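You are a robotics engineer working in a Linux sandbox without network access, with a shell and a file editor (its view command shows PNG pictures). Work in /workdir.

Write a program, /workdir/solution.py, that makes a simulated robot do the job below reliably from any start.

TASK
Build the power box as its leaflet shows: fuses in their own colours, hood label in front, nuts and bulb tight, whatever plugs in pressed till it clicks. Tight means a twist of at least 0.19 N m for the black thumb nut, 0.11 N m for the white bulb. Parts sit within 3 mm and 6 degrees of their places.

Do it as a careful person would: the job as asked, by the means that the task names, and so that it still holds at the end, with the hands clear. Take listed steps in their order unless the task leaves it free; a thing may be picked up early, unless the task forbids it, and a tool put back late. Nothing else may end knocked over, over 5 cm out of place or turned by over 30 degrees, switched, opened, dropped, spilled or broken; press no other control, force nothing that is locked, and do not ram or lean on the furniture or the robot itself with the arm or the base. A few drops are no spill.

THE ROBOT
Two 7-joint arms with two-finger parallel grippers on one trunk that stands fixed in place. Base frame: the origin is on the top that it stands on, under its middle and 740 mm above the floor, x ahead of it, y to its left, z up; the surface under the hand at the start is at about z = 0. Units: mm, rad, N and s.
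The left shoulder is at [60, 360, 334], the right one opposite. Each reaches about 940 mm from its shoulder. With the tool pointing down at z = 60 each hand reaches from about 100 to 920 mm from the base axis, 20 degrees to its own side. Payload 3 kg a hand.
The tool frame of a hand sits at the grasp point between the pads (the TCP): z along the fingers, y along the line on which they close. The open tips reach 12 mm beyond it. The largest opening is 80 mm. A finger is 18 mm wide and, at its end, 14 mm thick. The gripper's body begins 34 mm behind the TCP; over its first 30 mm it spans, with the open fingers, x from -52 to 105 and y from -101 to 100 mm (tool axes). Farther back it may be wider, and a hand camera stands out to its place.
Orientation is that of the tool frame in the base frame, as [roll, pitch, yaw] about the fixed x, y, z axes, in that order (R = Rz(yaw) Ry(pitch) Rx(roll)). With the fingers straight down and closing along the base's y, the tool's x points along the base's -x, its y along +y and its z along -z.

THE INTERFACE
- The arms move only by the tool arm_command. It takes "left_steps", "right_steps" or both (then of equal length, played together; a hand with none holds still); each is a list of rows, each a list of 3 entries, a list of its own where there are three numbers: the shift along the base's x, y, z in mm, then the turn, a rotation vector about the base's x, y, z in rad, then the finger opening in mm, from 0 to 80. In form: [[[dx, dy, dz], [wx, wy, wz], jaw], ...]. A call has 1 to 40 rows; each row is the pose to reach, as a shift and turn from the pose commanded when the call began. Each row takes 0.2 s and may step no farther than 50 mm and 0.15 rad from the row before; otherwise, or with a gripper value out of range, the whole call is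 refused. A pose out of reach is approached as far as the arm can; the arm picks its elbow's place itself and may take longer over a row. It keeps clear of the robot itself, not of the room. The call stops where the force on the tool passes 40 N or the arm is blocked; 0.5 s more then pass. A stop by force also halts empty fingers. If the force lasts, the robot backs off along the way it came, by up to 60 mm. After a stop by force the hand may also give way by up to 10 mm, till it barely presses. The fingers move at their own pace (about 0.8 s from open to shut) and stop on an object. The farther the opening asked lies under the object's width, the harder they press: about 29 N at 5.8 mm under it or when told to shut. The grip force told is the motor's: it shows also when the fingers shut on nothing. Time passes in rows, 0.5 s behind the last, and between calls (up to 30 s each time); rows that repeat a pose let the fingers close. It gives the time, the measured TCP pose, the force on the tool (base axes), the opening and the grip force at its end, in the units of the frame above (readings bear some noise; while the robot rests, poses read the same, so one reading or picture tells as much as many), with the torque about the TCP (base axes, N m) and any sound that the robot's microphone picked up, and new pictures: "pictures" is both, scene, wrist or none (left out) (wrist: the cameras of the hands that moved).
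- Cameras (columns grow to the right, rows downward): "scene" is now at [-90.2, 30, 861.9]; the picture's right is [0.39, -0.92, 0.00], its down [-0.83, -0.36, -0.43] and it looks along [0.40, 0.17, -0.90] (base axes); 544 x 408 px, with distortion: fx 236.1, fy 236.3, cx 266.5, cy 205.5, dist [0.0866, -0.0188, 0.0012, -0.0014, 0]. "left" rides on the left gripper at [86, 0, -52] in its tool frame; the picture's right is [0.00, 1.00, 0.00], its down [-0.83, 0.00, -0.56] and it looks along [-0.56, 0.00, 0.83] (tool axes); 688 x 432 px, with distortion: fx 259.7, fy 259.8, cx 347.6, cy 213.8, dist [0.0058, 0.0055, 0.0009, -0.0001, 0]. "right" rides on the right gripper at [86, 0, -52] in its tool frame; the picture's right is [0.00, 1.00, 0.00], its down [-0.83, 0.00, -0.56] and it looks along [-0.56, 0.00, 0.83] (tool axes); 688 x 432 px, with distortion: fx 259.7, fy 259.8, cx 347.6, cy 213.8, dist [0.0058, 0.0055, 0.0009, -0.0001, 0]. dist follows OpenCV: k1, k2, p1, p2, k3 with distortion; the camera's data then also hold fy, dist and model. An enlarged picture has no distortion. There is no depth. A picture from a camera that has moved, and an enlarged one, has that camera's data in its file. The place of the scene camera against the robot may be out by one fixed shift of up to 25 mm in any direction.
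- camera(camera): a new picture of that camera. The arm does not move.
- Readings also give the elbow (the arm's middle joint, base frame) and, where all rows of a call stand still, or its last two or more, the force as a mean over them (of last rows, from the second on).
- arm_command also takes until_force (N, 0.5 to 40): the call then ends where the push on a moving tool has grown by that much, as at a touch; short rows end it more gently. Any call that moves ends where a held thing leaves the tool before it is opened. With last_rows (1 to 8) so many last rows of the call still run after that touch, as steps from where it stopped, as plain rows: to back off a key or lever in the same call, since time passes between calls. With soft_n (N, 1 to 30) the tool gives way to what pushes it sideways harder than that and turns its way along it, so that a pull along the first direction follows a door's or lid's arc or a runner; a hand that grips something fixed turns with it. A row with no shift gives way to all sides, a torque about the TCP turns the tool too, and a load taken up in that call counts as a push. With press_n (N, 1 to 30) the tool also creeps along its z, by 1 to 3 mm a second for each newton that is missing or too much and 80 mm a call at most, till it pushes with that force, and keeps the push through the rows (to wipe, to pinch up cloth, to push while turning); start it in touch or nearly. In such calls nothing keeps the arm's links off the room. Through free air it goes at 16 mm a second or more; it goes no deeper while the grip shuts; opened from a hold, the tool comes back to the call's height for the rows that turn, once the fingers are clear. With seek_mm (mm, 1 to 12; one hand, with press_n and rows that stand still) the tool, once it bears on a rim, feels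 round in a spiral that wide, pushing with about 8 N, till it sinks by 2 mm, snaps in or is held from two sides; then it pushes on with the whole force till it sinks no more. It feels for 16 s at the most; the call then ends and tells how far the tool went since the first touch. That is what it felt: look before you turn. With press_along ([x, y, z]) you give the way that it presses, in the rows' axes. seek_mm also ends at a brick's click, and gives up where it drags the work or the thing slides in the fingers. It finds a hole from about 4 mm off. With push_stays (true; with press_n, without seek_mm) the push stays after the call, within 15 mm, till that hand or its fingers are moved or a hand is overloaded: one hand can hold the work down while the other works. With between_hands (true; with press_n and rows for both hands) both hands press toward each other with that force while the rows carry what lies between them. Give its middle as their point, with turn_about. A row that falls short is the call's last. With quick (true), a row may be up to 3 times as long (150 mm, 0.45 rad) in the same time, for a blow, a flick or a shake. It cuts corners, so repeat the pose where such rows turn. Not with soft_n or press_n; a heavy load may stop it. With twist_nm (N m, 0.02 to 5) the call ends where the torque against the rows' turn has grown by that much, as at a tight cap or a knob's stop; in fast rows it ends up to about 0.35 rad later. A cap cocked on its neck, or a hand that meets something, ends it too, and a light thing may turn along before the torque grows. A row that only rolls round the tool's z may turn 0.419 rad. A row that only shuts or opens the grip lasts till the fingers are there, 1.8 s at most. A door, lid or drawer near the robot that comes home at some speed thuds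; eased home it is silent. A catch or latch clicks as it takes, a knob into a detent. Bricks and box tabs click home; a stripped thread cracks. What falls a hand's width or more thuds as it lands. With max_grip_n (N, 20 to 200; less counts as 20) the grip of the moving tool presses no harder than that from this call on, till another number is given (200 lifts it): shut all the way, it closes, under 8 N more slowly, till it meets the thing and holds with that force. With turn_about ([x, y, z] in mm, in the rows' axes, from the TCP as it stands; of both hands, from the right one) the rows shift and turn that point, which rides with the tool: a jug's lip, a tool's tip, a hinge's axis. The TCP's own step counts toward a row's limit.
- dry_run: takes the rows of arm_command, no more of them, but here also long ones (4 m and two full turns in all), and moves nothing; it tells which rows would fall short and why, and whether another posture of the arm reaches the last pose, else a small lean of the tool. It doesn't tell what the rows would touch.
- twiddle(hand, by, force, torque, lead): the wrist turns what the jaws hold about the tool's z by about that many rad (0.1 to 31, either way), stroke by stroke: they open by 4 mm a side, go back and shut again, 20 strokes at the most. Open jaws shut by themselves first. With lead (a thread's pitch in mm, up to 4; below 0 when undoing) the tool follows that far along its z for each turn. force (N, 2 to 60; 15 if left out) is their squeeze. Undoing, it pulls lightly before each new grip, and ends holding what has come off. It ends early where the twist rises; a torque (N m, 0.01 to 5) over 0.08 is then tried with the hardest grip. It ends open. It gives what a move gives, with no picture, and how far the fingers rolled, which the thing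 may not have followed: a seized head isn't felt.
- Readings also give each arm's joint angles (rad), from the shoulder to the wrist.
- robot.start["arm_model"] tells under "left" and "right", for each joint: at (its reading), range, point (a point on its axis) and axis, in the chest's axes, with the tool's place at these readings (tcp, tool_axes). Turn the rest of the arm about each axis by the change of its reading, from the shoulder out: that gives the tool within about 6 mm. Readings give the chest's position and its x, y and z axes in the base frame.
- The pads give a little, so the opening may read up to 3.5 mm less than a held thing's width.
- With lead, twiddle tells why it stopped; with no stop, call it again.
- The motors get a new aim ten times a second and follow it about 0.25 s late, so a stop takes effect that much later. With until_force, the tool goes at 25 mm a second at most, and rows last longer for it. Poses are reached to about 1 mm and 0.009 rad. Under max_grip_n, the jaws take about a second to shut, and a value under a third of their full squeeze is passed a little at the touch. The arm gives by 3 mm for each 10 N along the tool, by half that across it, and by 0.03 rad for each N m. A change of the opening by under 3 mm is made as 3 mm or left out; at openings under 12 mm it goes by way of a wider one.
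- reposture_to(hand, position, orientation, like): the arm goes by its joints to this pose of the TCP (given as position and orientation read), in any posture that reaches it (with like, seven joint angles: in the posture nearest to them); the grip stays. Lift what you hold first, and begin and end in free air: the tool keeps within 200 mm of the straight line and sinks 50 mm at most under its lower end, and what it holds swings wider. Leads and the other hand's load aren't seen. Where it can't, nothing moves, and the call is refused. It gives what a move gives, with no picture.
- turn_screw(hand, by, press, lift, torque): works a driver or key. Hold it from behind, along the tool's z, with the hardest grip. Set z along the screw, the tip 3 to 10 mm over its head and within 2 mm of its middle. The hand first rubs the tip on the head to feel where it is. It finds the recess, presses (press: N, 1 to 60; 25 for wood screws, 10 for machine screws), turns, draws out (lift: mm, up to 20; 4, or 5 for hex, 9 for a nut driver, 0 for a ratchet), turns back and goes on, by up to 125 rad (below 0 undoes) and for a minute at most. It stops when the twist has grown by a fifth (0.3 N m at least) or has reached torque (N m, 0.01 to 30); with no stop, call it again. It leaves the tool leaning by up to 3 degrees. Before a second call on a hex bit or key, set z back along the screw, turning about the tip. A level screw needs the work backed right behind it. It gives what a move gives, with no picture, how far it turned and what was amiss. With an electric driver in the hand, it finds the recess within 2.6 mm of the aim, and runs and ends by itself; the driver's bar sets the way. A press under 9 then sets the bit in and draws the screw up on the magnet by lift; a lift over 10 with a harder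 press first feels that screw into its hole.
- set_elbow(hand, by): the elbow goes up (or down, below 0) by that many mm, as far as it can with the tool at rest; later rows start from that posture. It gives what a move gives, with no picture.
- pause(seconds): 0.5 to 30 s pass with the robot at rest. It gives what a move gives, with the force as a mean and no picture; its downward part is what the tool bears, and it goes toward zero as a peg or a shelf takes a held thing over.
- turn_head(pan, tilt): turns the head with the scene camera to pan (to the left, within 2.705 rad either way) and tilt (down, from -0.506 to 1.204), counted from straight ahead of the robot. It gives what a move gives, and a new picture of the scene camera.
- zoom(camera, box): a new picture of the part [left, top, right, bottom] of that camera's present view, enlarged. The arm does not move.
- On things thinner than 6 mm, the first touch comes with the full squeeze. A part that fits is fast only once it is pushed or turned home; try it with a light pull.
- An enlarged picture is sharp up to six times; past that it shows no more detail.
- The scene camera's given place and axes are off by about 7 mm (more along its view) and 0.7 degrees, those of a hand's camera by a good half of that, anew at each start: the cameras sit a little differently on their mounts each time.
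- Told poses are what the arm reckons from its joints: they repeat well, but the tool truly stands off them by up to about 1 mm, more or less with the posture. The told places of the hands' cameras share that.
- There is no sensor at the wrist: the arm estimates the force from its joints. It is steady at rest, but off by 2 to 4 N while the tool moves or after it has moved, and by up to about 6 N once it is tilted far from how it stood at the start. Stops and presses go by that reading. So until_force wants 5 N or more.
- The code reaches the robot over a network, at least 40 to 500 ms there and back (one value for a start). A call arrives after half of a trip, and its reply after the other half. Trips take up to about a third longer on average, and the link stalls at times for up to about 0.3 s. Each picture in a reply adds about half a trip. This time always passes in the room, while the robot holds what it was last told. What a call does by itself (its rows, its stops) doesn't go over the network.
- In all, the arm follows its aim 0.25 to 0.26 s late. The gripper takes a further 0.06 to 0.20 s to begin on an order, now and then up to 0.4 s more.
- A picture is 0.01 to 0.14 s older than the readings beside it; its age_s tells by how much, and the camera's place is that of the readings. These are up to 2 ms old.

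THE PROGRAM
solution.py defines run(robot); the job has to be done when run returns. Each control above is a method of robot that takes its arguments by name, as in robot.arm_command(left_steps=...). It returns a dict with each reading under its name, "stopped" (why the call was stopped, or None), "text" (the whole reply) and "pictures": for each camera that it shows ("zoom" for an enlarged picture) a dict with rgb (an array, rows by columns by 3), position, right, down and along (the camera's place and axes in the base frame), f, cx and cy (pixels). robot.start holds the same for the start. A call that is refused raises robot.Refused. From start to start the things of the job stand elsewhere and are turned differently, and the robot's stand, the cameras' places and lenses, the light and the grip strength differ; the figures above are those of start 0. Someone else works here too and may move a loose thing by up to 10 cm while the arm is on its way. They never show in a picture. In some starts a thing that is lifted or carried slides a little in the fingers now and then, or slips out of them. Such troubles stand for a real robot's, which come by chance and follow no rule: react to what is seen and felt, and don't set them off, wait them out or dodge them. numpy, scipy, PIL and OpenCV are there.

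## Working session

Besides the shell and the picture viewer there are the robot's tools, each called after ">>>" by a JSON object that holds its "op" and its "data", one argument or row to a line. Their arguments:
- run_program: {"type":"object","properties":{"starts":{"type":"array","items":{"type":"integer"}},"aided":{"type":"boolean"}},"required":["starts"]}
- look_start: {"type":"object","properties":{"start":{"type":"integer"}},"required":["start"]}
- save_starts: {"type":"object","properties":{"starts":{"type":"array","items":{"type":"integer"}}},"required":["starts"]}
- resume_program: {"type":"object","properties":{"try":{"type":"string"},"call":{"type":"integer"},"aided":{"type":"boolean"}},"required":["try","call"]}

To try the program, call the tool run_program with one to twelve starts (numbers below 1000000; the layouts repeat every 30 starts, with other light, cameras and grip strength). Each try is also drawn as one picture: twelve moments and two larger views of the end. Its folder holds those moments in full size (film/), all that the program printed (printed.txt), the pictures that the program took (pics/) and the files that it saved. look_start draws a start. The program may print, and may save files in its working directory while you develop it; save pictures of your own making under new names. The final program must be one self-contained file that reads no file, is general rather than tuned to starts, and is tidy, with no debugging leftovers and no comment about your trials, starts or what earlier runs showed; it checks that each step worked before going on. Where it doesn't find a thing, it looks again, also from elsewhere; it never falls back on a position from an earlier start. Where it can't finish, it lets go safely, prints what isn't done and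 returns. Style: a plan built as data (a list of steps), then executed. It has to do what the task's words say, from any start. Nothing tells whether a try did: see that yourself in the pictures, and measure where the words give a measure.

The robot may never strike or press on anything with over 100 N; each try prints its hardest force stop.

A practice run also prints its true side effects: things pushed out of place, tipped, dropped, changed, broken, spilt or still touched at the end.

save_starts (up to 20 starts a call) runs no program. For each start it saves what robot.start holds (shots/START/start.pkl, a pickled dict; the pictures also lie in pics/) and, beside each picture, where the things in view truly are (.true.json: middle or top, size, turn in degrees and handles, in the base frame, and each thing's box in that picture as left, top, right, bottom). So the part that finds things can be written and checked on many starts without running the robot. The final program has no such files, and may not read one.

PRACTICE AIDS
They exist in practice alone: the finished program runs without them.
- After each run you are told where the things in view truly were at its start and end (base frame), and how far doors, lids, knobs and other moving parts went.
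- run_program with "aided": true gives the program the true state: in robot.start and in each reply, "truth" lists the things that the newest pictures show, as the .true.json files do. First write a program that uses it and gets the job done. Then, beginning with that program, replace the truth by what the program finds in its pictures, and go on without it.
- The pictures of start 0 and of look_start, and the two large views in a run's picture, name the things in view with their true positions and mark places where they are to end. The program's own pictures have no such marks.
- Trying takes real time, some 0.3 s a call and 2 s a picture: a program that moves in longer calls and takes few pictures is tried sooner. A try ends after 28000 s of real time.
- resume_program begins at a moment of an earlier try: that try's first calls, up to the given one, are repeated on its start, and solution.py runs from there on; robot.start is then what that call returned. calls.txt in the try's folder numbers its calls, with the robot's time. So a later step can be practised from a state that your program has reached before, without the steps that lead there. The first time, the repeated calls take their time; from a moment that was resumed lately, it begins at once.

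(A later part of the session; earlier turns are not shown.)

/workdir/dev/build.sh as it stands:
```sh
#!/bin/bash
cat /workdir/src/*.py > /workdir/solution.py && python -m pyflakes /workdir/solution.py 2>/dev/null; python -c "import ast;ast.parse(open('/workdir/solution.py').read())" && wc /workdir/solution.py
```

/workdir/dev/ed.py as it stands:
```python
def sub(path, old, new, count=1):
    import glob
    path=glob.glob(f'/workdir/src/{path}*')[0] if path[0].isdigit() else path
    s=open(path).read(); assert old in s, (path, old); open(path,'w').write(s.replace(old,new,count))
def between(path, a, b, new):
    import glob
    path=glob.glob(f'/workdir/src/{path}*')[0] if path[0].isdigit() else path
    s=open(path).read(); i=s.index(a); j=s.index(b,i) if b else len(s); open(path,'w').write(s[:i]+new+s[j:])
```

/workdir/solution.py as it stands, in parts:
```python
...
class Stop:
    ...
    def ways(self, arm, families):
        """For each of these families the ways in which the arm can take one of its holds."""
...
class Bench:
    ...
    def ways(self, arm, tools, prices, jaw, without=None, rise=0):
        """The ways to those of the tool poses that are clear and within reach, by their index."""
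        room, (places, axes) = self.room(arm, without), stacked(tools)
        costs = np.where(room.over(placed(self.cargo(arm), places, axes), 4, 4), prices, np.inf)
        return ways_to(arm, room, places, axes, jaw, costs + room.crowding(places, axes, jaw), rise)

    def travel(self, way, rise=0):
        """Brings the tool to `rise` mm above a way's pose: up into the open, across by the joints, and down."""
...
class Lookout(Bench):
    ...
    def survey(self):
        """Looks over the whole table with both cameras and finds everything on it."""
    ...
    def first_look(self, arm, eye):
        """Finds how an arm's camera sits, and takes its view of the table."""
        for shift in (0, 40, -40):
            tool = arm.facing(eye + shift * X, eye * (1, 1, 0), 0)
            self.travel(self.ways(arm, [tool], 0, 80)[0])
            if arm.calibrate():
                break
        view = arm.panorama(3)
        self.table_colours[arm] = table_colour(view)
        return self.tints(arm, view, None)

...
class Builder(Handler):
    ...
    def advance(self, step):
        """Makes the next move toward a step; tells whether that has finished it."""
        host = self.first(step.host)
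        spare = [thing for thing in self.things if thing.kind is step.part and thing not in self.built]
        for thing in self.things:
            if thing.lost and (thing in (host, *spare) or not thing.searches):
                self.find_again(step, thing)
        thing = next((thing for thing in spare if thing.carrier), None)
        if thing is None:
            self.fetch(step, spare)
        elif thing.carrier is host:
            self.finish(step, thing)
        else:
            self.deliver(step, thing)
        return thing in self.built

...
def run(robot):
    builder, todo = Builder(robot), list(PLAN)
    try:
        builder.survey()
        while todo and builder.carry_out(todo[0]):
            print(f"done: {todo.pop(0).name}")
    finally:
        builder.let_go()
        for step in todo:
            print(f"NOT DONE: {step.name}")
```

```bash
cd /workdir && cat src/70_arm.py; sed -n 1,40p src/10_geometry.py
```

```text
# ---------------------------------------------------------------------------
# The arms
# ---------------------------------------------------------------------------

PARKINGS = np.array([(heading, 0.05, 0, 1.85, 0, 1.25, 0) for heading in (-2.2, -2.4, -2.6)])


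class Setback(Exception):
    """A step didn't go as planned; it may be tried again after a fresh look."""


class Balk(Setback):
    """The robot refused a move."""


def listed(values):
    return [float(v) for v in values]


class Arm:
    """One arm with its gripper and camera. `readings` is shared by both arms and kept up to date."""

    def __init__(self, robot, readings, side):
        self.robot, self.readings, self.side = robot, readings, side
        chest = Frame(readings["chest position"], np.array(readings["chest axes"]).T)
        self.chain = Chain(readings["arm_model"][side], chest)
        self.lens = View(readings["pictures"][side])
        self.mount, self.correction = self.tool.inv @ self.lens.told, Frame()
        self.parking, self.parked = PARKINGS[0], False
        self.jaw, self.load, self.clicked, self.failures = 80.0, None, False, []

    @property
    def tool(self):
        angles = self.readings[f"{self.side}_orientation"]
        return Frame(self.readings[f"{self.side}_position"], Rotation.from_euler("xyz", angles).as_matrix())

    frame = tool

    @property
    def q(self):
        return np.array(self.readings[f"{self.side}_joint angles"])

    @property
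    def opening(self):
        return self.readings[f"{self.side}_gripper_width"]

    @property
    def twist(self):
        """The torque against a clockwise turn, seen from above."""
        return self.readings[f"{self.side}_wrist_torque"][2]

    @property
    def camera(self):
        """The camera's frame within the tool's."""
        return self.mount @ self.correction

    @property
    def holds(self):
        """The hold that it has on its load."""
        return Holds(self.load.kind, [(self.load.local.inv, self.opening + JAW_ROOM, 0)])

    def choose_parking(self, workplace):
        """Will wait in the posture that leaves the most room above these points."""
        self.parking = max(PARKINGS, key=lambda q: min(Room(None, self.chain.rods(q[None])).berth(workplace[None] + 200 * Z)[0], 150))

    def reluctance(self, tool):
        """A cost for a pose near one at which something has gone wrong."""
        steps = [other.step_to(tool) for other in self.failures]
        return sum(6 * np.exp(-4 * step[3:] @ step[3:]) for step in steps if np.linalg.norm(step[:2]) < 25)

    def failure(self, tool, why):
        self.failures.append(tool)
        return Setback(why)

    def order(self, control, **arguments):
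        """Works a control; returns why it was stopped, if it was."""
        try:
            reply = getattr(self.robot, control)(**arguments)
        except self.robot.Refused as refusal:
            raise Balk(f"the robot refused a move ({refusal})") from None
        self.readings.update(reply)
        self.clicked |= "snap" in str(reply.get("heard"))
        if "out of reach" in reply["text"]:
            self.failures.append(self.tool)
        stopped = reply["stopped"] or ""
        if self.load and (self.opening < 1.5 or "left the tool" in stopped):
            thing, self.load = self.load, None
            thing.lose(thing.kind.resting(*thing.middle[:2], thing.frame.R))
            raise Setback(f"the {thing.kind.name} slipped out of the fingers")
        return stopped

    def rows(self, steps, **options):
        rows = [[listed(step[:3]), listed(step[3:]), float(self.jaw)] for step in steps]
        return self.order("arm_command", **{f"{self.side}_steps": rows}, **options)

    def glide(self, goal, stride=40, **options):
        """Moves in a straight line, by at most `stride` mm a row."""
        step = self.tool.step_to(goal)
        count = int(np.clip(np.ceil(max(np.linalg.norm(step[:3]) / stride, np.linalg.norm(step[3:]) / 0.12)), 1, 40))
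        return self.rows([step * (k + 1) / count for k in range(count)], **options)

    def follow(self, places):
        """Moves the tool through places that lie close together, without turning it."""
        if len(places):
            stopped = self.rows([np.r_[place - self.tool.p, 0, 0, 0] for place in places])
            if stopped or np.linalg.norm(self.tool.p - places[-1]) > 12:
                raise Setback("the arm didn't get where it was sent")

    def is_at(self, goal, mm):
        return self.tool.is_near(goal, mm, 3)

    def move(self, goal):
        """Glides through free air, and makes sure that it gets there."""
        for _ in range(2):
            if self.glide(goal):
                break
            if self.is_at(goal, 4):
                return
        raise self.failure(goal, "the arm didn't get where it was sent")

    def settle(self, goal):
        """Makes up for the little by which the arm misses a pose."""
        for _ in range(2):
            if not self.is_at(goal, 0.45):
                self.glide(goal)

    def feel(self, goal, stride=5, force=6):
        """Glides until it touches something, and tells whether it did; a touch counts when it is felt twice at the same place."""
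        for _ in range(5):
            start = self.tool.p
            if not self.glide(goal, stride, until_force=force):
                if self.is_at(goal, 3):
                    return False
                raise self.failure(goal, "the arm didn't get where it was sent")
            if np.linalg.norm(self.tool.p - start) < 1.5:
                break
        return True

    def close_in(self, start, goal):
        """Takes the open fingers over the last stretch to a hold."""
        self.settle(start)
        if self.feel(goal, 10, 8) and not self.is_at(goal, 2):
            raise self.failure(goal, "the fingers met something")
        self.settle(goal)

    def grasp(self, thing):
        """Shuts the fingers, which stand open around a thing, and makes it the load; tells whether they got it."""
        jaw, across = self.jaw, self.tool.R[:, 1]
        self.set_jaw(0)
        if abs(self.opening + JAW_ROOM - jaw) > 4.5:
            self.set_jaw(jaw)
            return False
        thing.put(thing.frame.shifted(across * (across @ (self.tool.p - thing.middle))), self)
        self.load = thing
        return True

    def let_loose(self):
        self.load = None
        self.set_jaw(self.opening + JAW_ROOM + 0.5)

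    def press(self, force, aside=(0, 0), rows=5, **options):
        """Pushes straight down with a force, and shifts sideways by so many mm as it does."""
        steps = [np.r_[aside, np.zeros(4)] * (k + 1) / rows for k in range(rows)]
        return self.rows(steps, press_n=force, press_along=[0, 0, -1], **options)

    def roll(self, angle, jaw, **options):
        """Sets the jaws, then rolls the tool about its own axis; returns why it was stopped, if it was."""
        self.jaw, shares = jaw, np.linspace(0, 1, 2 + int(abs(angle) / 0.39))
        return self.rows([np.r_[0, 0, 0, share * angle * self.tool.R[:, 2]] for share in shares], **options)

    def roll_back(self, start, jaw):
        self.roll(self.tool.step_to(start)[3:] @ self.tool.R[:, 2], jaw)
        if not self.is_at(start, 1.2):
            self.settle(start)

    def set_jaw(self, opening):
        self.jaw = np.clip(opening, 0, 80)
        self.rows([np.zeros(6)])

    def reposture(self, q):
        """Goes by the joints to a posture; tells whether the robot found a way."""
        goal = self.chain.pose(q)
        try:
            stopped = self.order("reposture_to", hand=self.side, position=listed(goal.p), like=listed(q),
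                                 orientation=listed(Rotation.from_matrix(goal.R).as_euler("xyz")))
        except Balk:
            return False
        self.parked = False
        if stopped or not self.is_at(goal, 12):
            raise Setback("the arm didn't get where it was sent")
        return True

    def swing(self, q):
        """Goes to a posture, in stages where the robot finds no way there at once."""
        for _ in range(5):
            if self.reposture(q):
                return
            if self.tool.is_near(self.chain.pose(q), 50, 15) and np.abs(q - self.q).max() < 0.5:
                return self.move(self.chain.pose(q))
            if not any(self.reposture(self.q + share * (q - self.q)) for share in (0.5, 0.3, 0.7, 0.15)):
                break
        raise Balk("the robot finds no way there")

    def zoom(self, low, high):
        """An enlarged picture that holds at least the pixels between the two corners."""
        size = self.lens.size
        half = size / 2 * np.clip(((high - low) / size).max(), 1 / 6, 1)
        middle = np.clip((low + high) / 2, half, size - half)
        box = [int(round(v)) for v in (*(middle - half), *(middle + half))]
        return self.robot.zoom(camera=self.side, box=box)["pictures"]["zoom"]

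    def fingers(self):
        return [(FINGER, self.tool @ frame) for frame in finger_frames(self.opening)]

    def view(self, picture):
        view = View(picture, self.correction)
        view.screens = self.fingers()
        return view

    def look(self, points, border=12):
        """A view of these points, with so many mm around them."""
        self.lens.frame = self.tool @ self.camera
        pixels = np.clip(self.lens.project(points), 0, self.lens.size)
        pad = border * self.lens.focal[0] / max(self.lens.depth(points).mean(), 60)
        return self.view(self.zoom(pixels.min(0) - pad, pixels.max(0) + pad))

    def panorama(self, tiles):
        """The camera's whole view, put together from tiles x tiles enlarged pictures."""
        size, picture = self.lens.size * tiles, None
        for corner in itertools.product(range(tiles), repeat=2):
            low = self.lens.size * corner / tiles
            tile = self.zoom(low - 3, low + self.lens.size / tiles + 3)
            focal = self.lens.focal[0] * tiles
            picture = picture or dict(tile, rgb=np.zeros((*size[::-1], 3), np.uint8), f=focal, fy=focal,
                                      cx=(size[0] - 1) / 2, cy=(size[1] - 1) / 2)
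            scale = focal / tile["f"]
            warp = np.c_[scale * np.eye(2), (size - 1) / 2 - scale * np.array([tile["cx"], tile["cy"]])]
            cv2.warpAffine(tile["rgb"], warp, tuple(size), picture["rgb"], borderMode=cv2.BORDER_TRANSPARENT)
        return self.view(picture)

    def calibrate(self):
        """Finds where the camera truly sits on the gripper from pictures of the fingers."""
        pairs = []
        for opening in (80, 16):
            self.set_jaw(opening)
            lines = finger_lines(self.opening)
            for points in np.split(self.tool(lines.points), 2 if opening > 40 else 1):
                view = self.look(points, 10)
                view.frame, view.screens = self.tool.inv @ view.told, []
                pairs.append((lines, view))
        fit = fit_edges(pairs, Frame(), doubt(4.5, 0.35))
        if fit.support > 0.6:
            self.correction = self.mount.inv @ fit.frame.inv @ self.mount
        return fit.support > 0.6

    def facing(self, eye, target, bearing):
        """The tool pose that aims the camera from `eye` at `target`, with the fingers toward the bearing."""
        along = unit(np.subtract(target, eye))
        right = unit(np.cross(about(Z, bearing)[:, 0], along))
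        return Frame(eye, np.c_[right, np.cross(along, right), along]) @ self.camera.inv
"""Builds the power box: finds its parts with the hand cameras, then works through PLAN step by step."""

import itertools
from contextlib import suppress
from dataclasses import dataclass, field
from functools import cache, cached_property

import cv2
import numpy as np
from scipy import ndimage
from scipy.spatial.transform import Rotation

# ---------------------------------------------------------------------------
# Frames
# ---------------------------------------------------------------------------

X, Y, Z = np.eye(3)


def unit(v):
    v = np.asarray(v, float)
    return v / np.maximum(np.linalg.norm(v, axis=-1, keepdims=True), 1e-12)


def cross_matrix(v):
    return np.cross(np.eye(3), v)


def turn(vector):
    """Rotation matrix of a rotation vector."""
    return cv2.Rodrigues(np.asarray(vector, float))[0]


def turn_vector(matrix):
    return Rotation.from_matrix(matrix).as_rotvec()


def about(axis, degrees):
    return turn(unit(axis) * np.radians(degrees))
```

```bash
cd /workdir && python - <<'E'
import sys; sys.path.insert(0,'dev')
from ed import *
sub('90','''        """Makes the next move toward a step; tells whether that has finished it."""
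''','''        """Makes the next move toward a step; tells whether that has finished it."""
        if not self.things:
            self.survey()
''')
sub('90','''        builder.survey()
''','')
sub('85','''            self.travel(self.ways(arm, [tool], 0, 80)[0])
''','''            for way in self.ways(arm, [tool], 0, 80).values():
                self.travel(way)
''')
E
dev/build.sh; tail -12 solution.py; python - <<'E'
import ast,re
src=open('/workdir/solution.py').read()
t=ast.parse(src)
names=[]
for n in ast.walk(t):
    if isinstance(n,(ast.FunctionDef,ast.ClassDef)): names.append(n.name)
for n in t.body:
    if isinstance(n,ast.Assign):
        for x in ast.walk(n):
            if isinstance(x,ast.Name) and isinstance(x.ctx,ast.Store): names.append(x.id)
for n in sorted(set(names)):
    if len(re.findall(r'\b'+n+r'\b',src))<2: print('unused',n)
print(max(len(l) for l in src.split('\n')))
print([l for l in src.split('\n') if '#' in l and not l.startswith('# --')])
E
```

```text
  2491  14853 125488 /workdir/solution.py
    return way.effort + costs[2:].min(), angles[2:][costs[2:].argmin()], way


def run(robot):
    builder, todo = Builder(robot), list(PLAN)
    try:
        while todo and builder.carry_out(todo[0]):
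            print(f"done: {todo.pop(0).name}")
    finally:
        builder.let_go()
        for step in todo:
            print(f"NOT DONE: {step.name}")
unused __call__
unused __matmul__
139
['# Frames', '# Shapes: convex solids whose edges can be matched to pictures', '# Pictures', "# Bounds of log(red / green), log(blue / green) and log(brightness), each against the table's.", '# Arm kinematics', '# The gripper, in its tool frame', '# The parts; each frame sits under the middle of the part as it stands when built in', "# The robot's fixed bodies as rods (end, end, radius), with the berth that it gives them.", '# Finding things', '# Keeping clear', "OPEN = 20  # The berth from its own body that the robot's planner asks for.", '# Choosing grasps', '# The arms', '# The bench: what stands where, and getting about in it', '# Keeping track of things', "# Where to look when a thing isn't near its last place: the point on the table and the camera's height.", '# Handling parts', '# The job', "TIGHT = 0.22  # N m: more than either thread needs, as the wrist's reading is noisy"]
```

>>> {"op": "run_program", "data": {
  "starts": [183,190,198,199,203,181,185,189,191,192]
}}

```text
start 183: the program ran to its end; ended at 1783 s after 1111 calls; force stops 1, the hardest at 40 N; side effects: none; picture: runs/051_start183/film.png
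truly, at the start (base frame, mm): power box chassis middle [257.0, 284.0, 51.0], turned -91.0 degrees; large blue cell middle [267.0, -86.0, 34.0], turned 149.0 degrees; large blue cell middle [107.0, 225.0, 34.0], turned -55.0 degrees; large blue cell middle [182.0, -90.0, 34.0], turned 34.0 degrees; large blue cell middle [89.0, 138.0, 34.0], turned 67.0 degrees; large blue cell middle [244.0, 20.0, 34.0], turned -126.0 degrees; large blue cell middle [484.0, -161.0, 34.0], turned -37.0 degrees; contact plate middle [409.0, 333.0, 9.0], turned -87.0 degrees; red fuse middle [395.0, 80.0, 25.0], turned -90.0 degrees; blue fuse middle [396.0, -39.0, 25.0], turned 125.0 degrees; yellow relay middle [520.0, -33.0, 20.0], turned -126.0 degrees; charger board middle [395.0, -89.0, 34.0], turned -90.0 degrees; black thumb nut middle [402.0, 207.0, 8.0], turned -99.0 degrees; black thumb nut middle [300.0, 52.0, 8.0], turned -94.0 degrees; orange hood middle [243.0, 630.0, 68.0], turned 153.0 degrees; red isolator plug middle [395.0, -140.0, 27.0], turned -90.0 degrees
truly, at the end (base frame, mm): power box chassis middle [257.0, 284.0, 51.0], turned -91.0 degrees; large blue cell middle [285.0, 364.0, 48.0], turned 144.0 degrees; contact plate middle [257.0, 325.0, 91.0], turned 89.0 degrees; red fuse middle [214.0, 207.0, 35.0], turned -91.0 degrees; blue fuse middle [298.0, 206.0, 35.0], turned 89.0 degrees; yellow relay middle [256.0, 207.0, 38.0], turned -91.0 degrees; black thumb nut middle [259.0, 396.0, 95.0], turned -8.0 degrees; orange hood middle [257.0, 284.0, 82.0], turned -91.0 degrees; red isolator plug middle [257.0, 192.0, 142.0], turned 49.0 degrees; white bulb middle [258.0, 376.0, 155.0], turned 165.0 degrees; power box leaflet middle [581.0, 315.0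, 133.0], turned -90.0 degrees
cell 1 into its well: the arm didn't get where it was sent
done: cell 1 into its well
cell 2 into its well: the cell slipped out of the fingers
done: cell 2 into its well
done: cell 3 into its well
done: cell 4 into its well
done: cell 5 into its well
cell 6 into its well: the cell slipped out of the fingers
cell 6 into its well: the cell slipped out of the fingers
done: cell 6 into its well
done: red fuse into the red holder
done: blue fuse into the blue holder
relay into its socket: the relay is turned otherwise than was thought
done: relay into its socket
done: charger board into its slot
done: contact plate over the studs
thumb nut 1 onto its stud: the thumb nut doesn't sit as it should
done: thumb nut 1 onto its stud
thumb nut 2 onto its stud: the thumb nut lies otherwise than was thought
done: thumb nut 2 onto its stud
hood on, label in front: the hood slipped out of the fingers
hood on, label in front: the hood isn't where it was
done: hood on, label in front
plug into MAIN: the arm didn't get where it was sent
done: plug into MAIN
bulb into LAMP: the arm didn't get where it was sent
done: bulb into LAMP

start 190: the program ran to its end; ended at 1225 s after 834 calls; force stops 1, the hardest at 40 N; side effects: none; picture: runs/051_start190/film.png
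truly, at the start (base frame, mm): power box chassis middle [300.0, 179.0, 51.0], turned -90.0 degrees; large blue cell middle [305.0, -361.0, 34.0], turned 22.0 degrees; large blue cell middle [507.0, -164.0, 34.0], turned 57.0 degrees; large blue cell middle [127.0, -229.0, 34.0], turned 94.0 degrees; large blue cell middle [187.0, 17.0, 34.0], turned -58.0 degrees; large blue cell middle [262.0, -158.0, 34.0], turned 46.0 degrees; large blue cell middle [107.0, -28.0, 34.0], turned 151.0 degrees; contact plate middle [466.0, 299.0, 9.0], turned -95.0 degrees; red fuse middle [418.0, -25.0, 25.0], turned -92.0 degrees; blue fuse middle [416.0, -85.0, 25.0], turned -92.0 degrees; yellow relay middle [310.0, -30.0, 20.0], turned 52.0 degrees; charger board middle [412.0, -194.0, 34.0], turned -92.0 degrees; black thumb nut middle [459.0, 108.0, 8.0], turned 65.0 degrees; black thumb nut middle [403.0, 35.0, 8.0], turned -91.0 degrees; orange hood middle [286.0, 546.0, 68.0], turned 172.0 degrees; red isolator plug middle [569.0, -225.0, 21.0], turned 146.0 degrees
truly, at the end (base frame, mm): power box chassis middle [300.0, 179.0, 51.0], turned -90.0 degrees; contact plate middle [300.0, 219.0, 91.0], turned -90.0 degrees; orange hood middle [300.0, 179.0, 82.0], turned -90.0 degrees; red isolator plug middle [300.0, 87.0, 142.0], turned -123.0 degrees; white bulb middle [300.0, 271.0, 155.0], turned -153.0 degrees; power box leaflet middle [638.0, 94.0, 133.0], turned -93.0 degrees
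done: cell 1 into its well
done: cell 2 into its well
done: cell 3 into its well
done: cell 4 into its well
cell 5 into its well: the cell slipped out of the fingers
done: cell 5 into its well
done: cell 6 into its well
done: red fuse into the red holder
done: blue fuse into the blue holder
done: relay into its socket
done: charger board into its slot
contact plate over the studs: the contact plate isn't where it was
done: contact plate over the studs
done: thumb nut 1 onto its stud
done: thumb nut 2 onto its stud
done: hood on, label in front
done: plug into MAIN
bulb into LAMP: the bulb lies otherwise than was thought
done: bulb into LAMP

start 198: the program ran to its end; ended at 1177 s after 711 calls; force stops 0; side effects: none; picture: runs/051_start198/film.png
truly, at the start (base frame, mm): power box chassis middle [260.0, 230.0, 51.0], turned 86.0 degrees; large blue cell middle [336.0, -187.0, 34.0], turned 132.0 degrees; large blue cell middle [446.0, 101.0, 34.0], turned -146.0 degrees; large blue cell middle [175.0, -107.0, 34.0], turned 88.0 degrees; large blue cell middle [320.0, -2.0, 34.0], turned 76.0 degrees; large blue cell middle [96.0, 222.0, 34.0], turned -25.0 degrees; large blue cell middle [143.0, 18.0, 34.0], turned -86.0 degrees; contact plate middle [415.0, 330.0, 9.0], turned -95.0 degrees; red fuse middle [424.0, 6.0, 25.0], turned -90.0 degrees; blue fuse middle [425.0, -54.0, 25.0], turned -90.0 degrees; yellow relay middle [30.0, -227.0, 20.0], turned 134.0 degrees; charger board middle [426.0, -163.0, 34.0], turned -90.0 degrees; black thumb nut middle [406.0, 208.0, 8.0], turned -91.0 degrees; black thumb nut middle [384.0, 157.0, 8.0], turned -85.0 degrees; orange hood middle [241.0, 598.0, 68.0], turned -130.0 degrees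; red isolator plug middle [446.0, -323.0, 21.0], turned 146.0 degrees
truly, at the end (base frame, mm): power box chassis middle [260.0, 230.0, 51.0], turned 86.0 degrees; large blue cell middle [336.0, -187.0, 34.0], turned 132.0 degrees; large blue cell middle [291.0, 0.0, 34.0], turned 29.0 degrees; large blue cell middle [265.0, 174.0, 48.0], turned 42.0 degrees; large blue cell middle [96.0, 222.0, 34.0], turned -25.0 degrees; large blue cell middle [289.0, -99.0, 34.0], turned 12.0 degrees; contact plate middle [415.0, 330.0, 9.0], turned -95.0 degrees; yellow relay middle [30.0, -227.0, 20.0], turned 134.0 degrees; black thumb nut middle [406.0, 208.0, 8.0], turned -91.0 degrees; black thumb nut middle [384.0, 157.0, 8.0], turned -85.0 degrees; orange hood middle [241.0, 598.0, 68.0], turned -130.0 degrees; red isolator plug middle [446.0, -323.0, 21.0], turned 146.0 degrees; white bulb middle [301.0, -305.0, 33.0], turned 68.0 degrees; wooden fuse holder middle [425.0, -104.0, 10.0], turned -90.0 degrees; wooden bulb holder middle [255.0, -220.0, 11.0], turned -90.0 degrees; power box leaflet middle [586.0, 164.0, 133.0], turned -91.0 degrees
cell 1 into its well: the cell slipped out of the fingers
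cell 1 into its well: the cell slipped out of the fingers
cell 1 into its well: the cell didn't go in
cell 1 into its well: the cell didn't go in
cell 1 into its well: the cell didn't go in
cell 1 into its well: the cell didn't go in
cell 1 into its well: the cell didn't go in
cell 1 into its well: the cell didn't go in
cell 1 into its well: the cell didn't go in
cell 1 into its well: the cell didn't go in
cell 1 into its well: the cell didn't go in
cell 1 into its well: the cell didn't go in
cell 1 into its well: the cell slipped out of the fingers
cell 1 into its well: the cell didn't go in
cell 1 into its well: the cell didn't go in
cell 1 into its well: the arm didn't get where it was sent
cell 1 into its well: the cell slipped out of the fingers
cell 1 into its well: the cell didn't go in
cell 1 into its well: the cell didn't go in
cell 1 into its well: the cell didn't go in
cell 1 into its well: the cell didn't go in
NOT DONE: cell 1 into its well
NOT DONE: cell 2 into its well
NOT DONE: cell 3 into its well
NOT DONE: cell 4 into its well
NOT DONE: cell 5 into its well
NOT DONE: cell 6 into its well
NOT DONE: red fuse into the red holder
NOT DONE: blue fuse into the blue holder
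NOT DONE: relay into its socket
NOT DONE: charger board into its slot
NOT DONE: contact plate over the studs
NOT DONE: thumb nut 1 onto its stud
NOT DONE: thumb nut 2 onto its stud
NOT DONE: hood on, label in front
NOT DONE: plug into MAIN
NOT DONE: bulb into LAMP

start 199: the program ran to its end; ended at 1194 s after 809 calls; force stops 0; side effects: none; picture: runs/051_start199/film.png
truly, at the start (base frame, mm): power box chassis middle [301.0, 239.0, 51.0], turned -85.0 degrees; large blue cell middle [170.0, 176.0, 34.0], turned -81.0 degrees; large blue cell middle [320.0, -58.0, 34.0], turned 60.0 degrees; large blue cell middle [108.0, 25.0, 34.0], turned 171.0 degrees; large blue cell middle [406.0, -274.0, 34.0], turned -169.0 degrees; large blue cell middle [609.0, -104.0, 34.0], turned -69.0 degrees; large blue cell middle [263.0, -284.0, 34.0], turned 92.0 degrees; contact plate middle [463.0, 360.0, 9.0], turned -91.0 degrees; red fuse middle [464.0, 74.0, 25.0], turned -90.0 degrees; blue fuse middle [465.0, -46.0, 25.0], turned 77.0 degrees; yellow relay middle [389.0, -194.0, 20.0], turned 71.0 degrees; charger board middle [463.0, -95.0, 34.0], turned -90.0 degrees; black thumb nut middle [456.0, 212.0, 8.0], turned -38.0 degrees; black thumb nut middle [427.0, 142.0, 8.0], turned -71.0 degrees; orange hood middle [276.0, 610.0, 68.0], turned 164.0 degrees; red isolator plug middle [462.0, -146.0, 27.0], turned -90.0 degrees
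truly, at the end (base frame, mm): power box chassis middle [301.0, 239.0, 51.0], turned -85.0 degrees; large blue cell middle [272.0, 276.0, 48.0], turned -2.0 degrees; contact plate middle [297.0, 278.0, 91.0], turned -85.0 degrees; red fuse middle [266.0, 157.0, 35.0], turned -85.0 degrees; blue fuse middle [350.0, 165.0, 35.0], turned 95.0 degrees; charger board middle [312.0, 120.0, 43.0], turned -85.0 degrees; black thumb nut middle [291.0, 350.0, 95.0], turned -23.0 degrees; black thumb nut middle [304.0, 207.0, 95.0], turned -85.0 degrees; orange hood middle [301.0, 239.0, 82.0], turned -85.0 degrees; red isolator plug middle [309.0, 147.0, 142.0], turned 49.0 degrees; white bulb middle [293.0, 330.0, 155.0], turned 110.0 degrees; power box leaflet middle [646.0, 189.0, 133.0], turned -84.0 degrees
done: cell 1 into its well
done: cell 2 into its well
done: cell 3 into its well
done: cell 4 into its well
done: cell 5 into its well
done: cell 6 into its well
done: red fuse into the red holder
done: blue fuse into the blue holder
done: relay into its socket
done: charger board into its slot
done: contact plate over the studs
done: thumb nut 1 onto its stud
done: thumb nut 2 onto its stud
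done: hood on, label in front
plug into MAIN: the arm didn't get where it was sent
done: plug into MAIN
done: bulb into LAMP

start 203: the program ran to its end; ended at 1411 s after 973 calls; force stops 7, the hardest at 44 N; side effects: bb fuse blue is still touched; picture: runs/051_start203/film.png
truly, at the start (base frame, mm): power box chassis middle [290.0, 148.0, 51.0], turned -94.0 degrees; large blue cell middle [269.0, -367.0, 34.0], turned 175.0 degrees; large blue cell middle [377.0, -47.0, 34.0], turned -63.0 degrees; large blue cell middle [352.0, -339.0, 34.0], turned -116.0 degrees; large blue cell middle [151.0, -246.0, 34.0], turned 133.0 degrees; large blue cell middle [175.0, -67.0, 34.0], turned 56.0 degrees; large blue cell middle [492.0, -336.0, 34.0], turned 168.0 degrees; contact plate middle [478.0, 266.0, 9.0], turned -97.0 degrees; red fuse middle [447.0, 53.0, 15.0], turned 42.0 degrees; blue fuse middle [460.0, -162.0, 26.0], turned 177.0 degrees; yellow relay middle [156.0, -177.0, 20.0], turned -18.0 degrees; charger board middle [477.0, -199.0, 34.0], turned -93.0 degrees; black thumb nut middle [414.0, 135.0, 8.0], turned -114.0 degrees; black thumb nut middle [412.0, 74.0, 8.0], turned 72.0 degrees; orange hood middle [291.0, 569.0, 68.0], turned -62.0 degrees; red isolator plug middle [475.0, -250.0, 27.0], turned -93.0 degrees
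truly, at the end (base frame, mm): power box chassis middle [175.0, 203.0, 51.0], turned -117.0 degrees; large blue cell middle [151.0, 215.0, 48.0], turned 20.0 degrees; large blue cell middle [188.0, 286.0, 48.0], turned -36.0 degrees; large blue cell middle [216.0, 227.0, 48.0], turned -110.0 degrees; large blue cell middle [197.0, 191.0, 48.0], turned 121.0 degrees; large blue cell middle [170.0, 250.0, 48.0], turned -139.0 degrees; large blue cell middle [234.0, 263.0, 48.0], turned 164.0 degrees; contact plate middle [478.0, 266.0, 9.0], turned -97.0 degrees; red fuse middle [102.0, 154.0, 36.0], turned -117.0 degrees; blue fuse middle [487.0, 123.0, 68.0], turned 29.0 degrees; yellow relay middle [78.0, -108.0, 14.0], turned 118.0 degrees; charger board middle [595.0, -235.0, 5.0], turned 16.0 degrees; black thumb nut middle [414.0, 134.0, 8.0], turned -114.0 degrees; black thumb nut middle [416.0, 76.0, 8.0], turned 72.0 degrees; orange hood middle [291.0, 569.0, 68.0], turned -62.0 degrees; red isolator plug middle [525.0, -20.0, 13.0], turned -104.0 degrees
der: the blue fuse is stuck in the rack
blue fuse into the blue holder: the blue fuse is stuck in the rack
blue fuse into the blue holder: the blue fuse is stuck in the rack
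blue fuse into the blue holder: the blue fuse is stuck in the rack
blue fuse into the blue holder: the blue fuse is stuck in the rack
blue fuse into the blue holder: the blue fuse is stuck in the rack
blue fuse into the blue holder: the blue fuse is stuck in the rack
blue fuse into the blue holder: the blue fuse slipped out of the fingers
blue fuse into the blue holder: the rack isn't where it was
blue fuse into the blue holder: the arm didn't get where it was sent
blue fuse into the blue holder: the rack isn't where it was
blue fuse into the blue holder: the blue fuse isn't where it was
blue fuse into the blue holder: the blue fuse lies otherwise than was thought
blue fuse into the blue holder: the blue fuse lies otherwise than was thought
blue fuse into the blue holder: the blue fuse lies otherwise than was thought
blue fuse into the blue holder: the arm didn't get where it was sent
blue fuse into the blue holder: the blue fuse slipped out of the fingers
blue fuse into the blue holder: the chassis isn't where it was
blue fuse into the blue holder: the rack isn't where it was
blue fuse into the blue holder: the arm didn't get where it was sent
blue fuse into the blue holder: something is in the way of the blue fuse
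blue fuse into the blue holder: the blue fuse slipped out of the fingers
blue fuse into the blue holder: the rack isn't where it was
blue fuse into the blue holder: the blue fuse lies otherwise than was thought
blue fuse into the blue holder: something is in the way of the blue fuse
blue fuse into the blue holder: something is in the way of the blue fuse
blue fuse into the blue holder: something is in the way of the blue fuse
blue fuse into the blue holder: the chassis isn't where it was
blue fuse into the blue holder: the arm didn't get where it was sent
blue fuse into the blue holder: the chassis isn't where it was
letting go: something is in the way of the blue fuse
letting go: something is in the way of the blue fuse
letting go: something is in the way of the blue fuse
NOT DONE: blue fuse into the blue holder
NOT DONE: relay into its socket
NOT DONE: charger board into its slot
NOT DONE: contact plate over the studs
NOT DONE: thumb nut 1 onto its stud
NOT DONE: thumb nut 2 onto its stud
NOT DONE: hood on, label in front
NOT DONE: plug into MAIN
NOT DONE: bulb into LAMP

start 181: the program ran to its end; ended at 1538 s after 961 calls; force stops 0; side effects: none; picture: runs/051_start181/film.png
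truly, at the start (base frame, mm): power box chassis middle [216.0, -108.0, 51.0], turned -119.0 degrees; large blue cell middle [537.0, -439.0, 34.0], turned 174.0 degrees; large blue cell middle [302.0, -327.0, 34.0], turned -110.0 degrees; large blue cell middle [587.0, -523.0, 34.0], turned 139.0 degrees; large blue cell middle [421.0, -642.0, 34.0], turned 78.0 degrees; large blue cell middle [240.0, -607.0, 34.0], turned -12.0 degrees; contact plate middle [434.0, -21.0, 9.0], turned -95.0 degrees; red fuse middle [435.0, -311.0, 25.0], turned -91.0 degrees; blue fuse middle [434.0, -371.0, 25.0], turned -91.0 degrees; yellow relay middle [302.0, -486.0, 20.0], turned -111.0 degrees; charger board middle [432.0, -480.0, 34.0], turned -91.0 degrees; black thumb nut middle [466.0, -160.0, 8.0], turned -93.0 degrees; black thumb nut middle [408.0, -210.0, 8.0], turned -172.0 degrees; orange hood middle [307.0, 267.0, 68.0], turned -129.0 degrees; red isolator plug middle [449.0, -596.0, 12.0], turned -7.0 degrees; white bulb middle [346.0, -564.0, 33.0], turned 72.0 degrees
truly, at the end (base frame, mm): power box chassis middle [216.0, -108.0, 51.0], turned -119.0 degrees; large blue cell middle [277.0, -51.0, 48.0], turned -154.0 degrees; large blue cell middle [212.0, -61.0, 48.0], turned -126.0 degrees; contact plate middle [235.0, -73.0, 91.0], turned -119.0 degrees; black thumb nut middle [200.0, -136.0, 95.0], turned -119.0 degrees; orange hood middle [216.0, -108.0, 82.0], turned -119.0 degrees; red isolator plug middle [171.0, -189.0, 142.0], turned -26.0 degrees; white bulb middle [260.0, -28.0, 155.0], turned 174.0 degrees; power box leaflet middle [650.0, -114.0, 133.0], turned -86.0 degrees
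done: cell 1 into its well
done: cell 2 into its well
done: cell 3 into its well
done: cell 4 into its well
done: cell 5 into its well
done: cell 6 into its well
done: red fuse into the red holder
done: blue fuse into the blue holder
relay into its socket: the relay lies otherwise than was thought
relay into its socket: the arm didn't get where it was sent
done: relay into its socket
charger board into its slot: the arm didn't get where it was sent
done: charger board into its slot
done: contact plate over the studs
done: thumb nut 1 onto its stud
done: thumb nut 2 onto its stud
done: hood on, label in front
done: plug into MAIN
done: bulb into LAMP

start 185: the program ran to its end; ended at 1098 s after 753 calls; force stops 0; side effects: none; picture: runs/051_start185/film.png
truly, at the start (base frame, mm): power box chassis middle [147.0, -34.0, 51.0], turned 93.0 degrees; large blue cell middle [276.0, -81.0, 34.0], turned -177.0 degrees; large blue cell middle [254.0, -490.0, 34.0], turned 18.0 degrees; large blue cell middle [301.0, -662.0, 34.0], turned 160.0 degrees; large blue cell middle [274.0, -421.0, 34.0], turned -156.0 degrees; large blue cell middle [358.0, -427.0, 34.0], turned 104.0 degrees; contact plate middle [415.0, -34.0, 9.0], turned -82.0 degrees; red fuse middle [473.0, -366.0, 25.0], turned -94.0 degrees; blue fuse middle [469.0, -425.0, 25.0], turned -94.0 degrees; yellow relay middle [290.0, -311.0, 20.0], turned 159.0 degrees; charger board middle [462.0, -534.0, 34.0], turned -94.0 degrees; black thumb nut middle [358.0, -229.0, 8.0], turned -73.0 degrees; black thumb nut middle [336.0, -184.0, 8.0], turned -92.0 degrees; orange hood middle [414.0, 166.0, 68.0], turned 0.0 degrees; red isolator plug middle [459.0, -585.0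, 27.0], turned -94.0 degrees; white bulb middle [361.0, -596.0, 33.0], turned -145.0 degrees
truly, at the end (base frame, mm): power box chassis middle [147.0, -34.0, 51.0], turned 93.0 degrees; contact plate middle [150.0, -75.0, 91.0], turned -87.0 degrees; red fuse middle [185.0, 46.0, 35.0], turned -87.0 degrees; blue fuse middle [101.0, 42.0, 35.0], turned 93.0 degrees; orange hood middle [147.0, -34.0, 82.0], turned 93.0 degrees; white bulb middle [152.0, -126.0, 155.0], turned -80.0 degrees
done: cell 1 into its well
done: cell 2 into its well
done: cell 3 into its well
done: cell 4 into its well
done: cell 5 into its well
cell 6 into its well: the cell lies otherwise than was thought
done: cell 6 into its well
done: red fuse into the red holder
done: blue fuse into the blue holder
done: relay into its socket
done: charger board into its slot
done: contact plate over the studs
done: thumb nut 1 onto its stud
done: thumb nut 2 onto its stud
done: hood on, label in front
done: plug into MAIN
done: bulb into LAMP

start 189: the program ran to its end; ended at 1598 s after 954 calls; force stops 0; side effects: none; picture: runs/051_start189/film.png
truly, at the start (base frame, mm): power box chassis middle [236.0, 118.0, 51.0], turned -86.0 degrees; large blue cell middle [115.0, 47.0, 34.0], turned 84.0 degrees; large blue cell middle [138.0, -144.0, 34.0], turned 81.0 degrees; large blue cell middle [339.0, -258.0, 34.0], turned 157.0 degrees; large blue cell middle [162.0, -212.0, 34.0], turned -7.0 degrees; large blue cell middle [392.0, -462.0, 34.0], turned -3.0 degrees; large blue cell middle [276.0, -188.0, 34.0], turned -61.0 degrees; contact plate middle [426.0, 171.0, 9.0], turned -68.0 degrees; red fuse middle [467.0, -101.0, 25.0], turned -92.0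 degrees; blue fuse middle [464.0, -161.0, 25.0], turned -92.0 degrees; yellow relay middle [271.0, -116.0, 20.0], turned 164.0 degrees; charger board middle [460.0, -270.0, 34.0], turned -92.0 degrees; black thumb nut middle [470.0, 44.0, 8.0], turned -118.0 degrees; black thumb nut middle [421.0, -15.0, 8.0], turned -115.0 degrees; orange hood middle [396.0, 469.0, 68.0], turned -103.0 degrees; red isolator plug middle [346.0, -386.0, 21.0], turned -88.0 degrees
truly, at the end (base frame, mm): power box chassis middle [236.0, 118.0, 51.0], turned -86.0 degrees; contact plate middle [233.0, 159.0, 91.0], turned -86.0 degrees; red fuse middle [200.0, 37.0, 35.0], turned -86.0 degrees; blue fuse middle [284.0, 43.0, 35.0], turned -86.0 degrees; charger board middle [245.0, 0.0, 43.0], turned -86.0 degrees; black thumb nut middle [228.0, 230.0, 95.0], turned -93.0 degrees; orange hood middle [236.0, 118.0, 82.0], turned -86.0 degrees; red isolator plug middle [243.0, 27.0, 142.0], turned -57.0 degrees; white bulb middle [229.0, 210.0, 155.0], turned -126.0 degrees
done: cell 1 into its well
done: cell 2 into its well
cell 3 into its well: the cell slipped out of the fingers
done: cell 3 into its well
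done: cell 4 into its well
cell 5 into its well: the bulb isn't where it was
done: cell 5 into its well
done: cell 6 into its well
done: red fuse into the red holder
done: blue fuse into the blue holder
done: relay into its socket
done: charger board into its slot
done: contact plate over the studs
thumb nut 1 onto its stud: the thumb nut doesn't sit as it should
thumb nut 1 onto its stud: the thumb nut doesn't sit as it should
done: thumb nut 1 onto its stud
done: thumb nut 2 onto its stud
done: hood on, label in front
done: plug into MAIN
done: bulb into LAMP

start 191: the program ran to its end; ended at 1392 s after 985 calls; force stops 0; side effects: none; picture: runs/051_start191/film.png
truly, at the start (base frame, mm): power box chassis middle [204.0, 124.0, 51.0], turned 177.0 degrees; large blue cell middle [535.0, -141.0, 34.0], turned 20.0 degrees; large blue cell middle [533.0, -334.0, 34.0], turned -149.0 degrees; large blue cell middle [201.0, -38.0, 34.0], turned -84.0 degrees; large blue cell middle [317.0, -17.0, 34.0], turned 2.0 degrees; large blue cell middle [501.0, 87.0, 34.0], turned 138.0 degrees; large blue cell middle [277.0, -81.0, 34.0], turned 168.0 degrees; contact plate middle [424.0, 273.0, 9.0], turned -96.0 degrees; red fuse middle [457.0, 0.0, 25.0], turned -90.0 degrees; blue fuse middle [457.0, -60.0, 25.0], turned -90.0 degrees; yellow relay middle [382.0, -202.0, 20.0], turned -21.0 degrees; charger board middle [457.0, -168.0, 34.0], turned -90.0 degrees; black thumb nut middle [410.0, 138.0, 8.0], turned 145.0 degrees; black thumb nut middle [371.0, -37.0, 8.0], turned -77.0 degrees; orange hood middle [334.0, 545.0, 68.0], turned 62.0 degrees; red isolator plug middle [411.0, -316.0, 21.0], turned -93.0 degrees
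truly, at the end (base frame, mm): power box chassis middle [204.0, 124.0, 51.0], turned 177.0 degrees; large blue cell middle [245.0, 148.0, 48.0], turned 26.0 degrees; large blue cell middle [282.0, 93.0, 48.0], turned 178.0 degrees; orange hood middle [204.0, 124.0, 82.0], turned 177.0 degrees; red isolator plug middle [112.0, 129.0, 142.0], turned -159.0 degrees; white bulb middle [296.0, 118.0, 155.0], turned 0.0 degrees; wooden fuse holder middle [454.0, -111.0, 10.0], turned -90.0 degrees; power box leaflet middle [648.0, 118.0, 133.0], turned -90.0 degrees
done: cell 1 into its well
cell 2 into its well: the cell slipped out of the fingers
done: cell 2 into its well
done: cell 3 into its well
done: cell 4 into its well
cell 5 into its well: the cell lies otherwise than was thought
cell 5 into its well: there is no clear way
cell 5 into its well: the cell slipped out of the fingers
cell 5 into its well: the cell isn't where it was
cell 5 into its well: the cell lies otherwise than was thought
cell 5 into its well: there is too little room at the cell
done: cell 5 into its well
cell 6 into its well: the cell lies otherwise than was thought
done: cell 6 into its well
done: red fuse into the red holder
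done: blue fuse into the blue holder
done: relay into its socket
charger board into its slot: the charger board slipped out of the fingers
done: charger board into its slot
done: contact plate over the studs
done: thumb nut 1 onto its stud
done: thumb nut 2 onto its stud
done: hood on, label in front
done: plug into MAIN
bulb into LAMP: the bulb lies otherwise than was thought
done: bulb into LAMP

start 192: the program ran to its end; ended at 1343 s after 803 calls; force stops 0; side effects: none; picture: runs/051_start192/film.png
truly, at the start (base frame, mm): power box chassis middle [257.0, 200.0, 51.0], turned -90.0 degrees; large blue cell middle [240.0, -101.0, 34.0], turned 134.0 degrees; large blue cell middle [130.0, -218.0, 34.0], turned 90.0 degrees; large blue cell middle [477.0, -83.0, 34.0], turned 138.0 degrees; large blue cell middle [307.0, 6.0, 34.0], turned -96.0 degrees; large blue cell middle [371.0, -275.0, 34.0], turned 38.0 degrees; large blue cell middle [122.0, 176.0, 34.0], turned 101.0 degrees; contact plate middle [418.0, 289.0, 9.0], turned -97.0 degrees; red fuse middle [394.0, 30.0, 25.0], turned -92.0 degrees; blue fuse middle [392.0, -30.0, 25.0], turned -92.0 degrees; yellow relay middle [213.0, -14.0, 20.0], turned 120.0 degrees; charger board middle [388.0, -139.0, 34.0], turned -92.0 degrees; black thumb nut middle [439.0, 161.0, 8.0], turned -96.0 degrees; black thumb nut middle [383.0, 149.0, 8.0], turned 153.0 degrees; orange hood middle [260.0, 591.0, 68.0], turned 78.0 degrees; red isolator plug middle [386.0, -190.0, 27.0], turned -92.0 degrees
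truly, at the end (base frame, mm): power box chassis middle [257.0, 200.0, 51.0], turned -89.0 degrees; large blue cell middle [231.0, 239.0, 48.0], turned 154.0 degrees; contact plate middle [256.0, 240.0, 91.0], turned -90.0 degrees; red fuse middle [216.0, 121.0, 35.0], turned -89.0 degrees; blue fuse middle [300.0, 122.0, 35.0], turned -89.0 degrees; black thumb nut middle [257.0, 168.0, 95.0], turned -92.0 degrees; black thumb nut middle [256.0, 312.0, 95.0], turned 158.0 degrees; orange hood middle [257.0, 200.0, 82.0], turned -90.0 degrees; red isolator plug middle [258.0, 108.0, 142.0], turned 73.0 degrees; white bulb middle [257.0, 292.0, 155.0], turned 140.0 degrees; power box leaflet middle [592.0, 234.0, 133.0], turned -90.0 degrees
done: cell 1 into its well
done: cell 2 into its well
done: cell 3 into its well
done: cell 4 into its well
done: cell 5 into its well
done: cell 6 into its well
done: red fuse into the red holder
done: blue fuse into the blue holder
done: relay into its socket
done: charger board into its slot
done: contact plate over the studs
done: thumb nut 1 onto its stud
done: thumb nut 2 onto its stud
hood on, label in front: the hood isn't where it was
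done: hood on, label in front
done: plug into MAIN
done: bulb into LAMP
```

View /workdir/runs/051_start198/film.png

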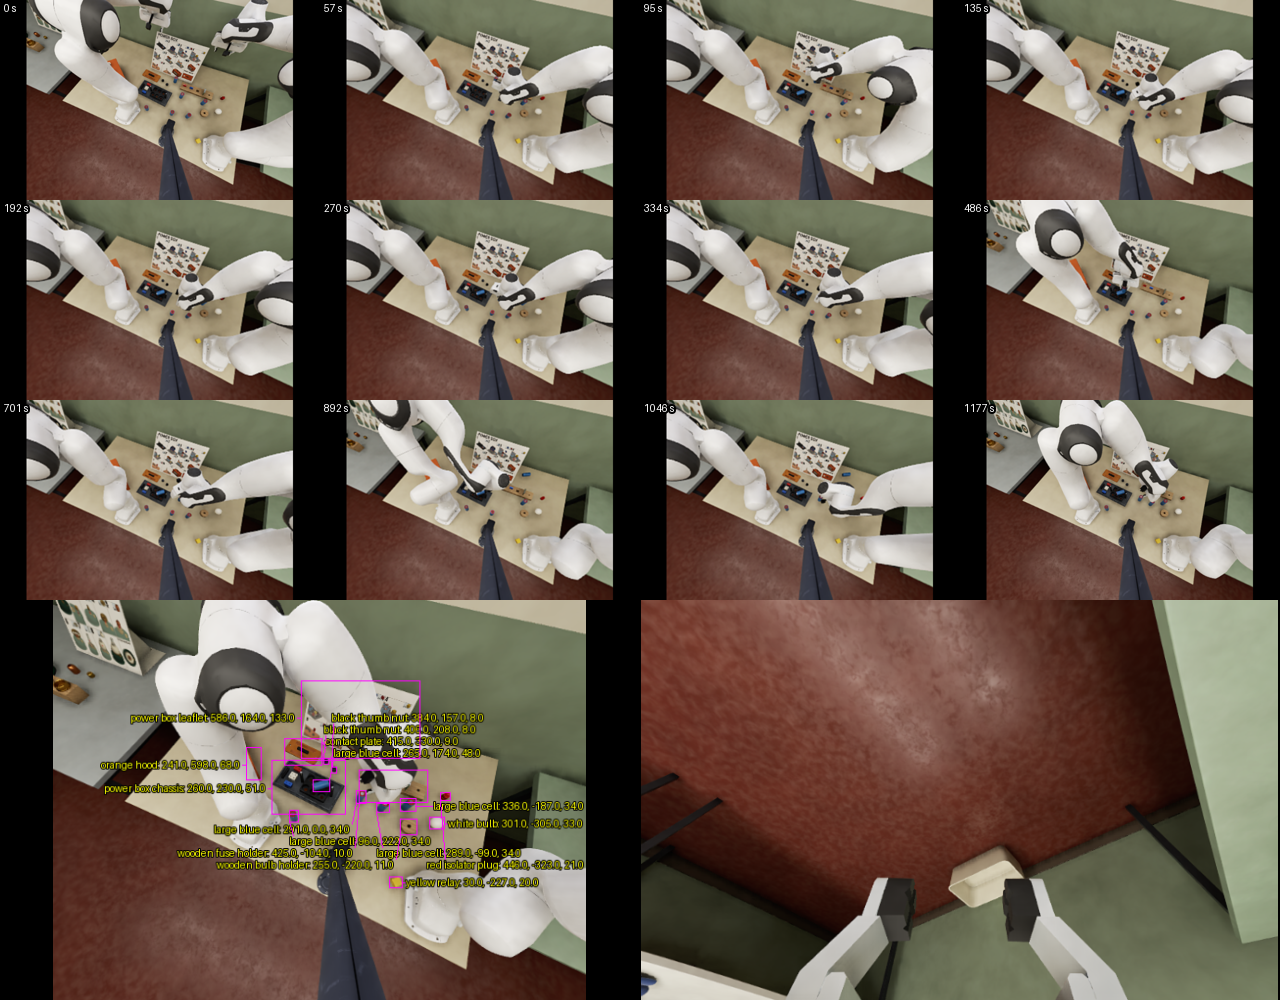

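```bash
cd /workdir; ls runs/051_start198; sed -n 1,5p runs/051_start198/calls.txt | cut -c1-250; ls runs/051_start198/pics | wc -l; sed -n 30,150p runs/051_start198/calls.txt | cut -c1-110
```

```text
calls.txt
film
film.png
pics
printed.txt
solution.py
1 1.0 s arm_command
2 2.6 s arm_command
3 4.7 s reposture_to
4 5.5 s arm_command
5 6.3 s arm_command
344
30 16.9 s zoom
31 17.1 s zoom
32 17.3 s zoom
33 17.4 s zoom
34 17.6 s zoom
35 44.1 s reposture_to
36 47.8 s reposture_to
37 48.6 s arm_command
38 51.8 s reposture_to
39 52.8 s arm_command
40 53.6 s arm_command
41 53.7 s zoom
42 55.3 s arm_command
43 56.1 s arm_command
44 56.2 s zoom
45 57.2 s arm_command
46 58.0 s arm_command
47 59.5 s arm_command
48 60.3 s arm_command
49 61.1 s arm_command
50 62.1 s arm_command
51 63.2 s arm_command
52 65.7 s reposture_to
53 66.5 s arm_command
54 66.6 s zoom
55 66.8 s zoom
56 67.0 s zoom
57 67.1 s zoom
58 70.3 s reposture_to
59 71.5 s arm_command
60 72.3 s arm_command
61 72.4 s zoom
62 73.9 s arm_command
63 74.8 s arm_command
64 74.9 s zoom
65 75.8 s arm_command
66 76.6 s arm_command
67 78.1 s arm_command
68 78.9 s arm_command
69 79.9 s arm_command
70 81.0 s arm_command
71 81.0 s zoom
72 83.1 s reposture_to
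73 85.0 s reposture_to
74 85.8 s arm_command
75 85.9 s zoom
76 89.0 s reposture_to
77 90.2 s arm_command
78 91.0 s arm_command
79 91.1 s zoom
80 91.3 s zoom
81 93.0 s arm_command
82 93.8 s arm_command
83 93.9 s zoom
84 94.9 s arm_command
85 95.9 s arm_command
86 97.3 s arm_command
87 98.6 s arm_command
88 99.7 s arm_command
89 99.9 s zoom
90 105.2 s reposture_to
91 106.0 s arm_command
92 106.1 s zoom
93 106.4 s zoom
94 107.5 s arm_command
95 110.7 s arm_command
96 111.8 s arm_command
97 113.2 s arm_command
98 114.7 s reposture_to
99 115.5 s arm_command
100 116.3 s arm_command
101 116.4 s zoom
102 121.0 s arm_command
103 122.2 s arm_command
104 123.2 s arm_command
105 124.0 s arm_command
106 124.1 s zoom
107 126.9 s reposture_to
108 127.7 s arm_command
109 127.8 s zoom
110 129.4 s arm_command
111 130.2 s arm_command
112 130.3 s zoom
113 132.0 s arm_command
114 132.8 s arm_command
115 133.6 s arm_command
116 134.7 s arm_command
117 135.7 s arm_command
118 135.8 s zoom
119 137.1 s arm_command
120 138.6 s reposture_to
121 139.4 s arm_command
122 139.5 s zoom
123 139.8 s zoom
124 140.9 s arm_command
125 144.1 s arm_command
126 145.2 s arm_command
127 146.5 s arm_command
128 148.1 s reposture_to
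129 148.9 s arm_command
130 149.7 s arm_command
131 149.8 s zoom
132 154.3 s arm_command
133 155.5 s arm_command
134 156.5 s arm_command
135 157.3 s arm_command
136 157.4 s zoom
137 162.2 s reposture_to
138 163.0 s arm_command
139 163.1 s zoom
140 164.7 s arm_command
141 165.5 s arm_command
142 165.6 s zoom
143 166.6 s arm_command
144 167.4 s arm_command
145 168.9 s arm_command
146 169.7 s arm_command
147 170.5 s arm_command
148 171.5 s arm_command
149 172.5 s arm_command
150 172.6 s zoom
```

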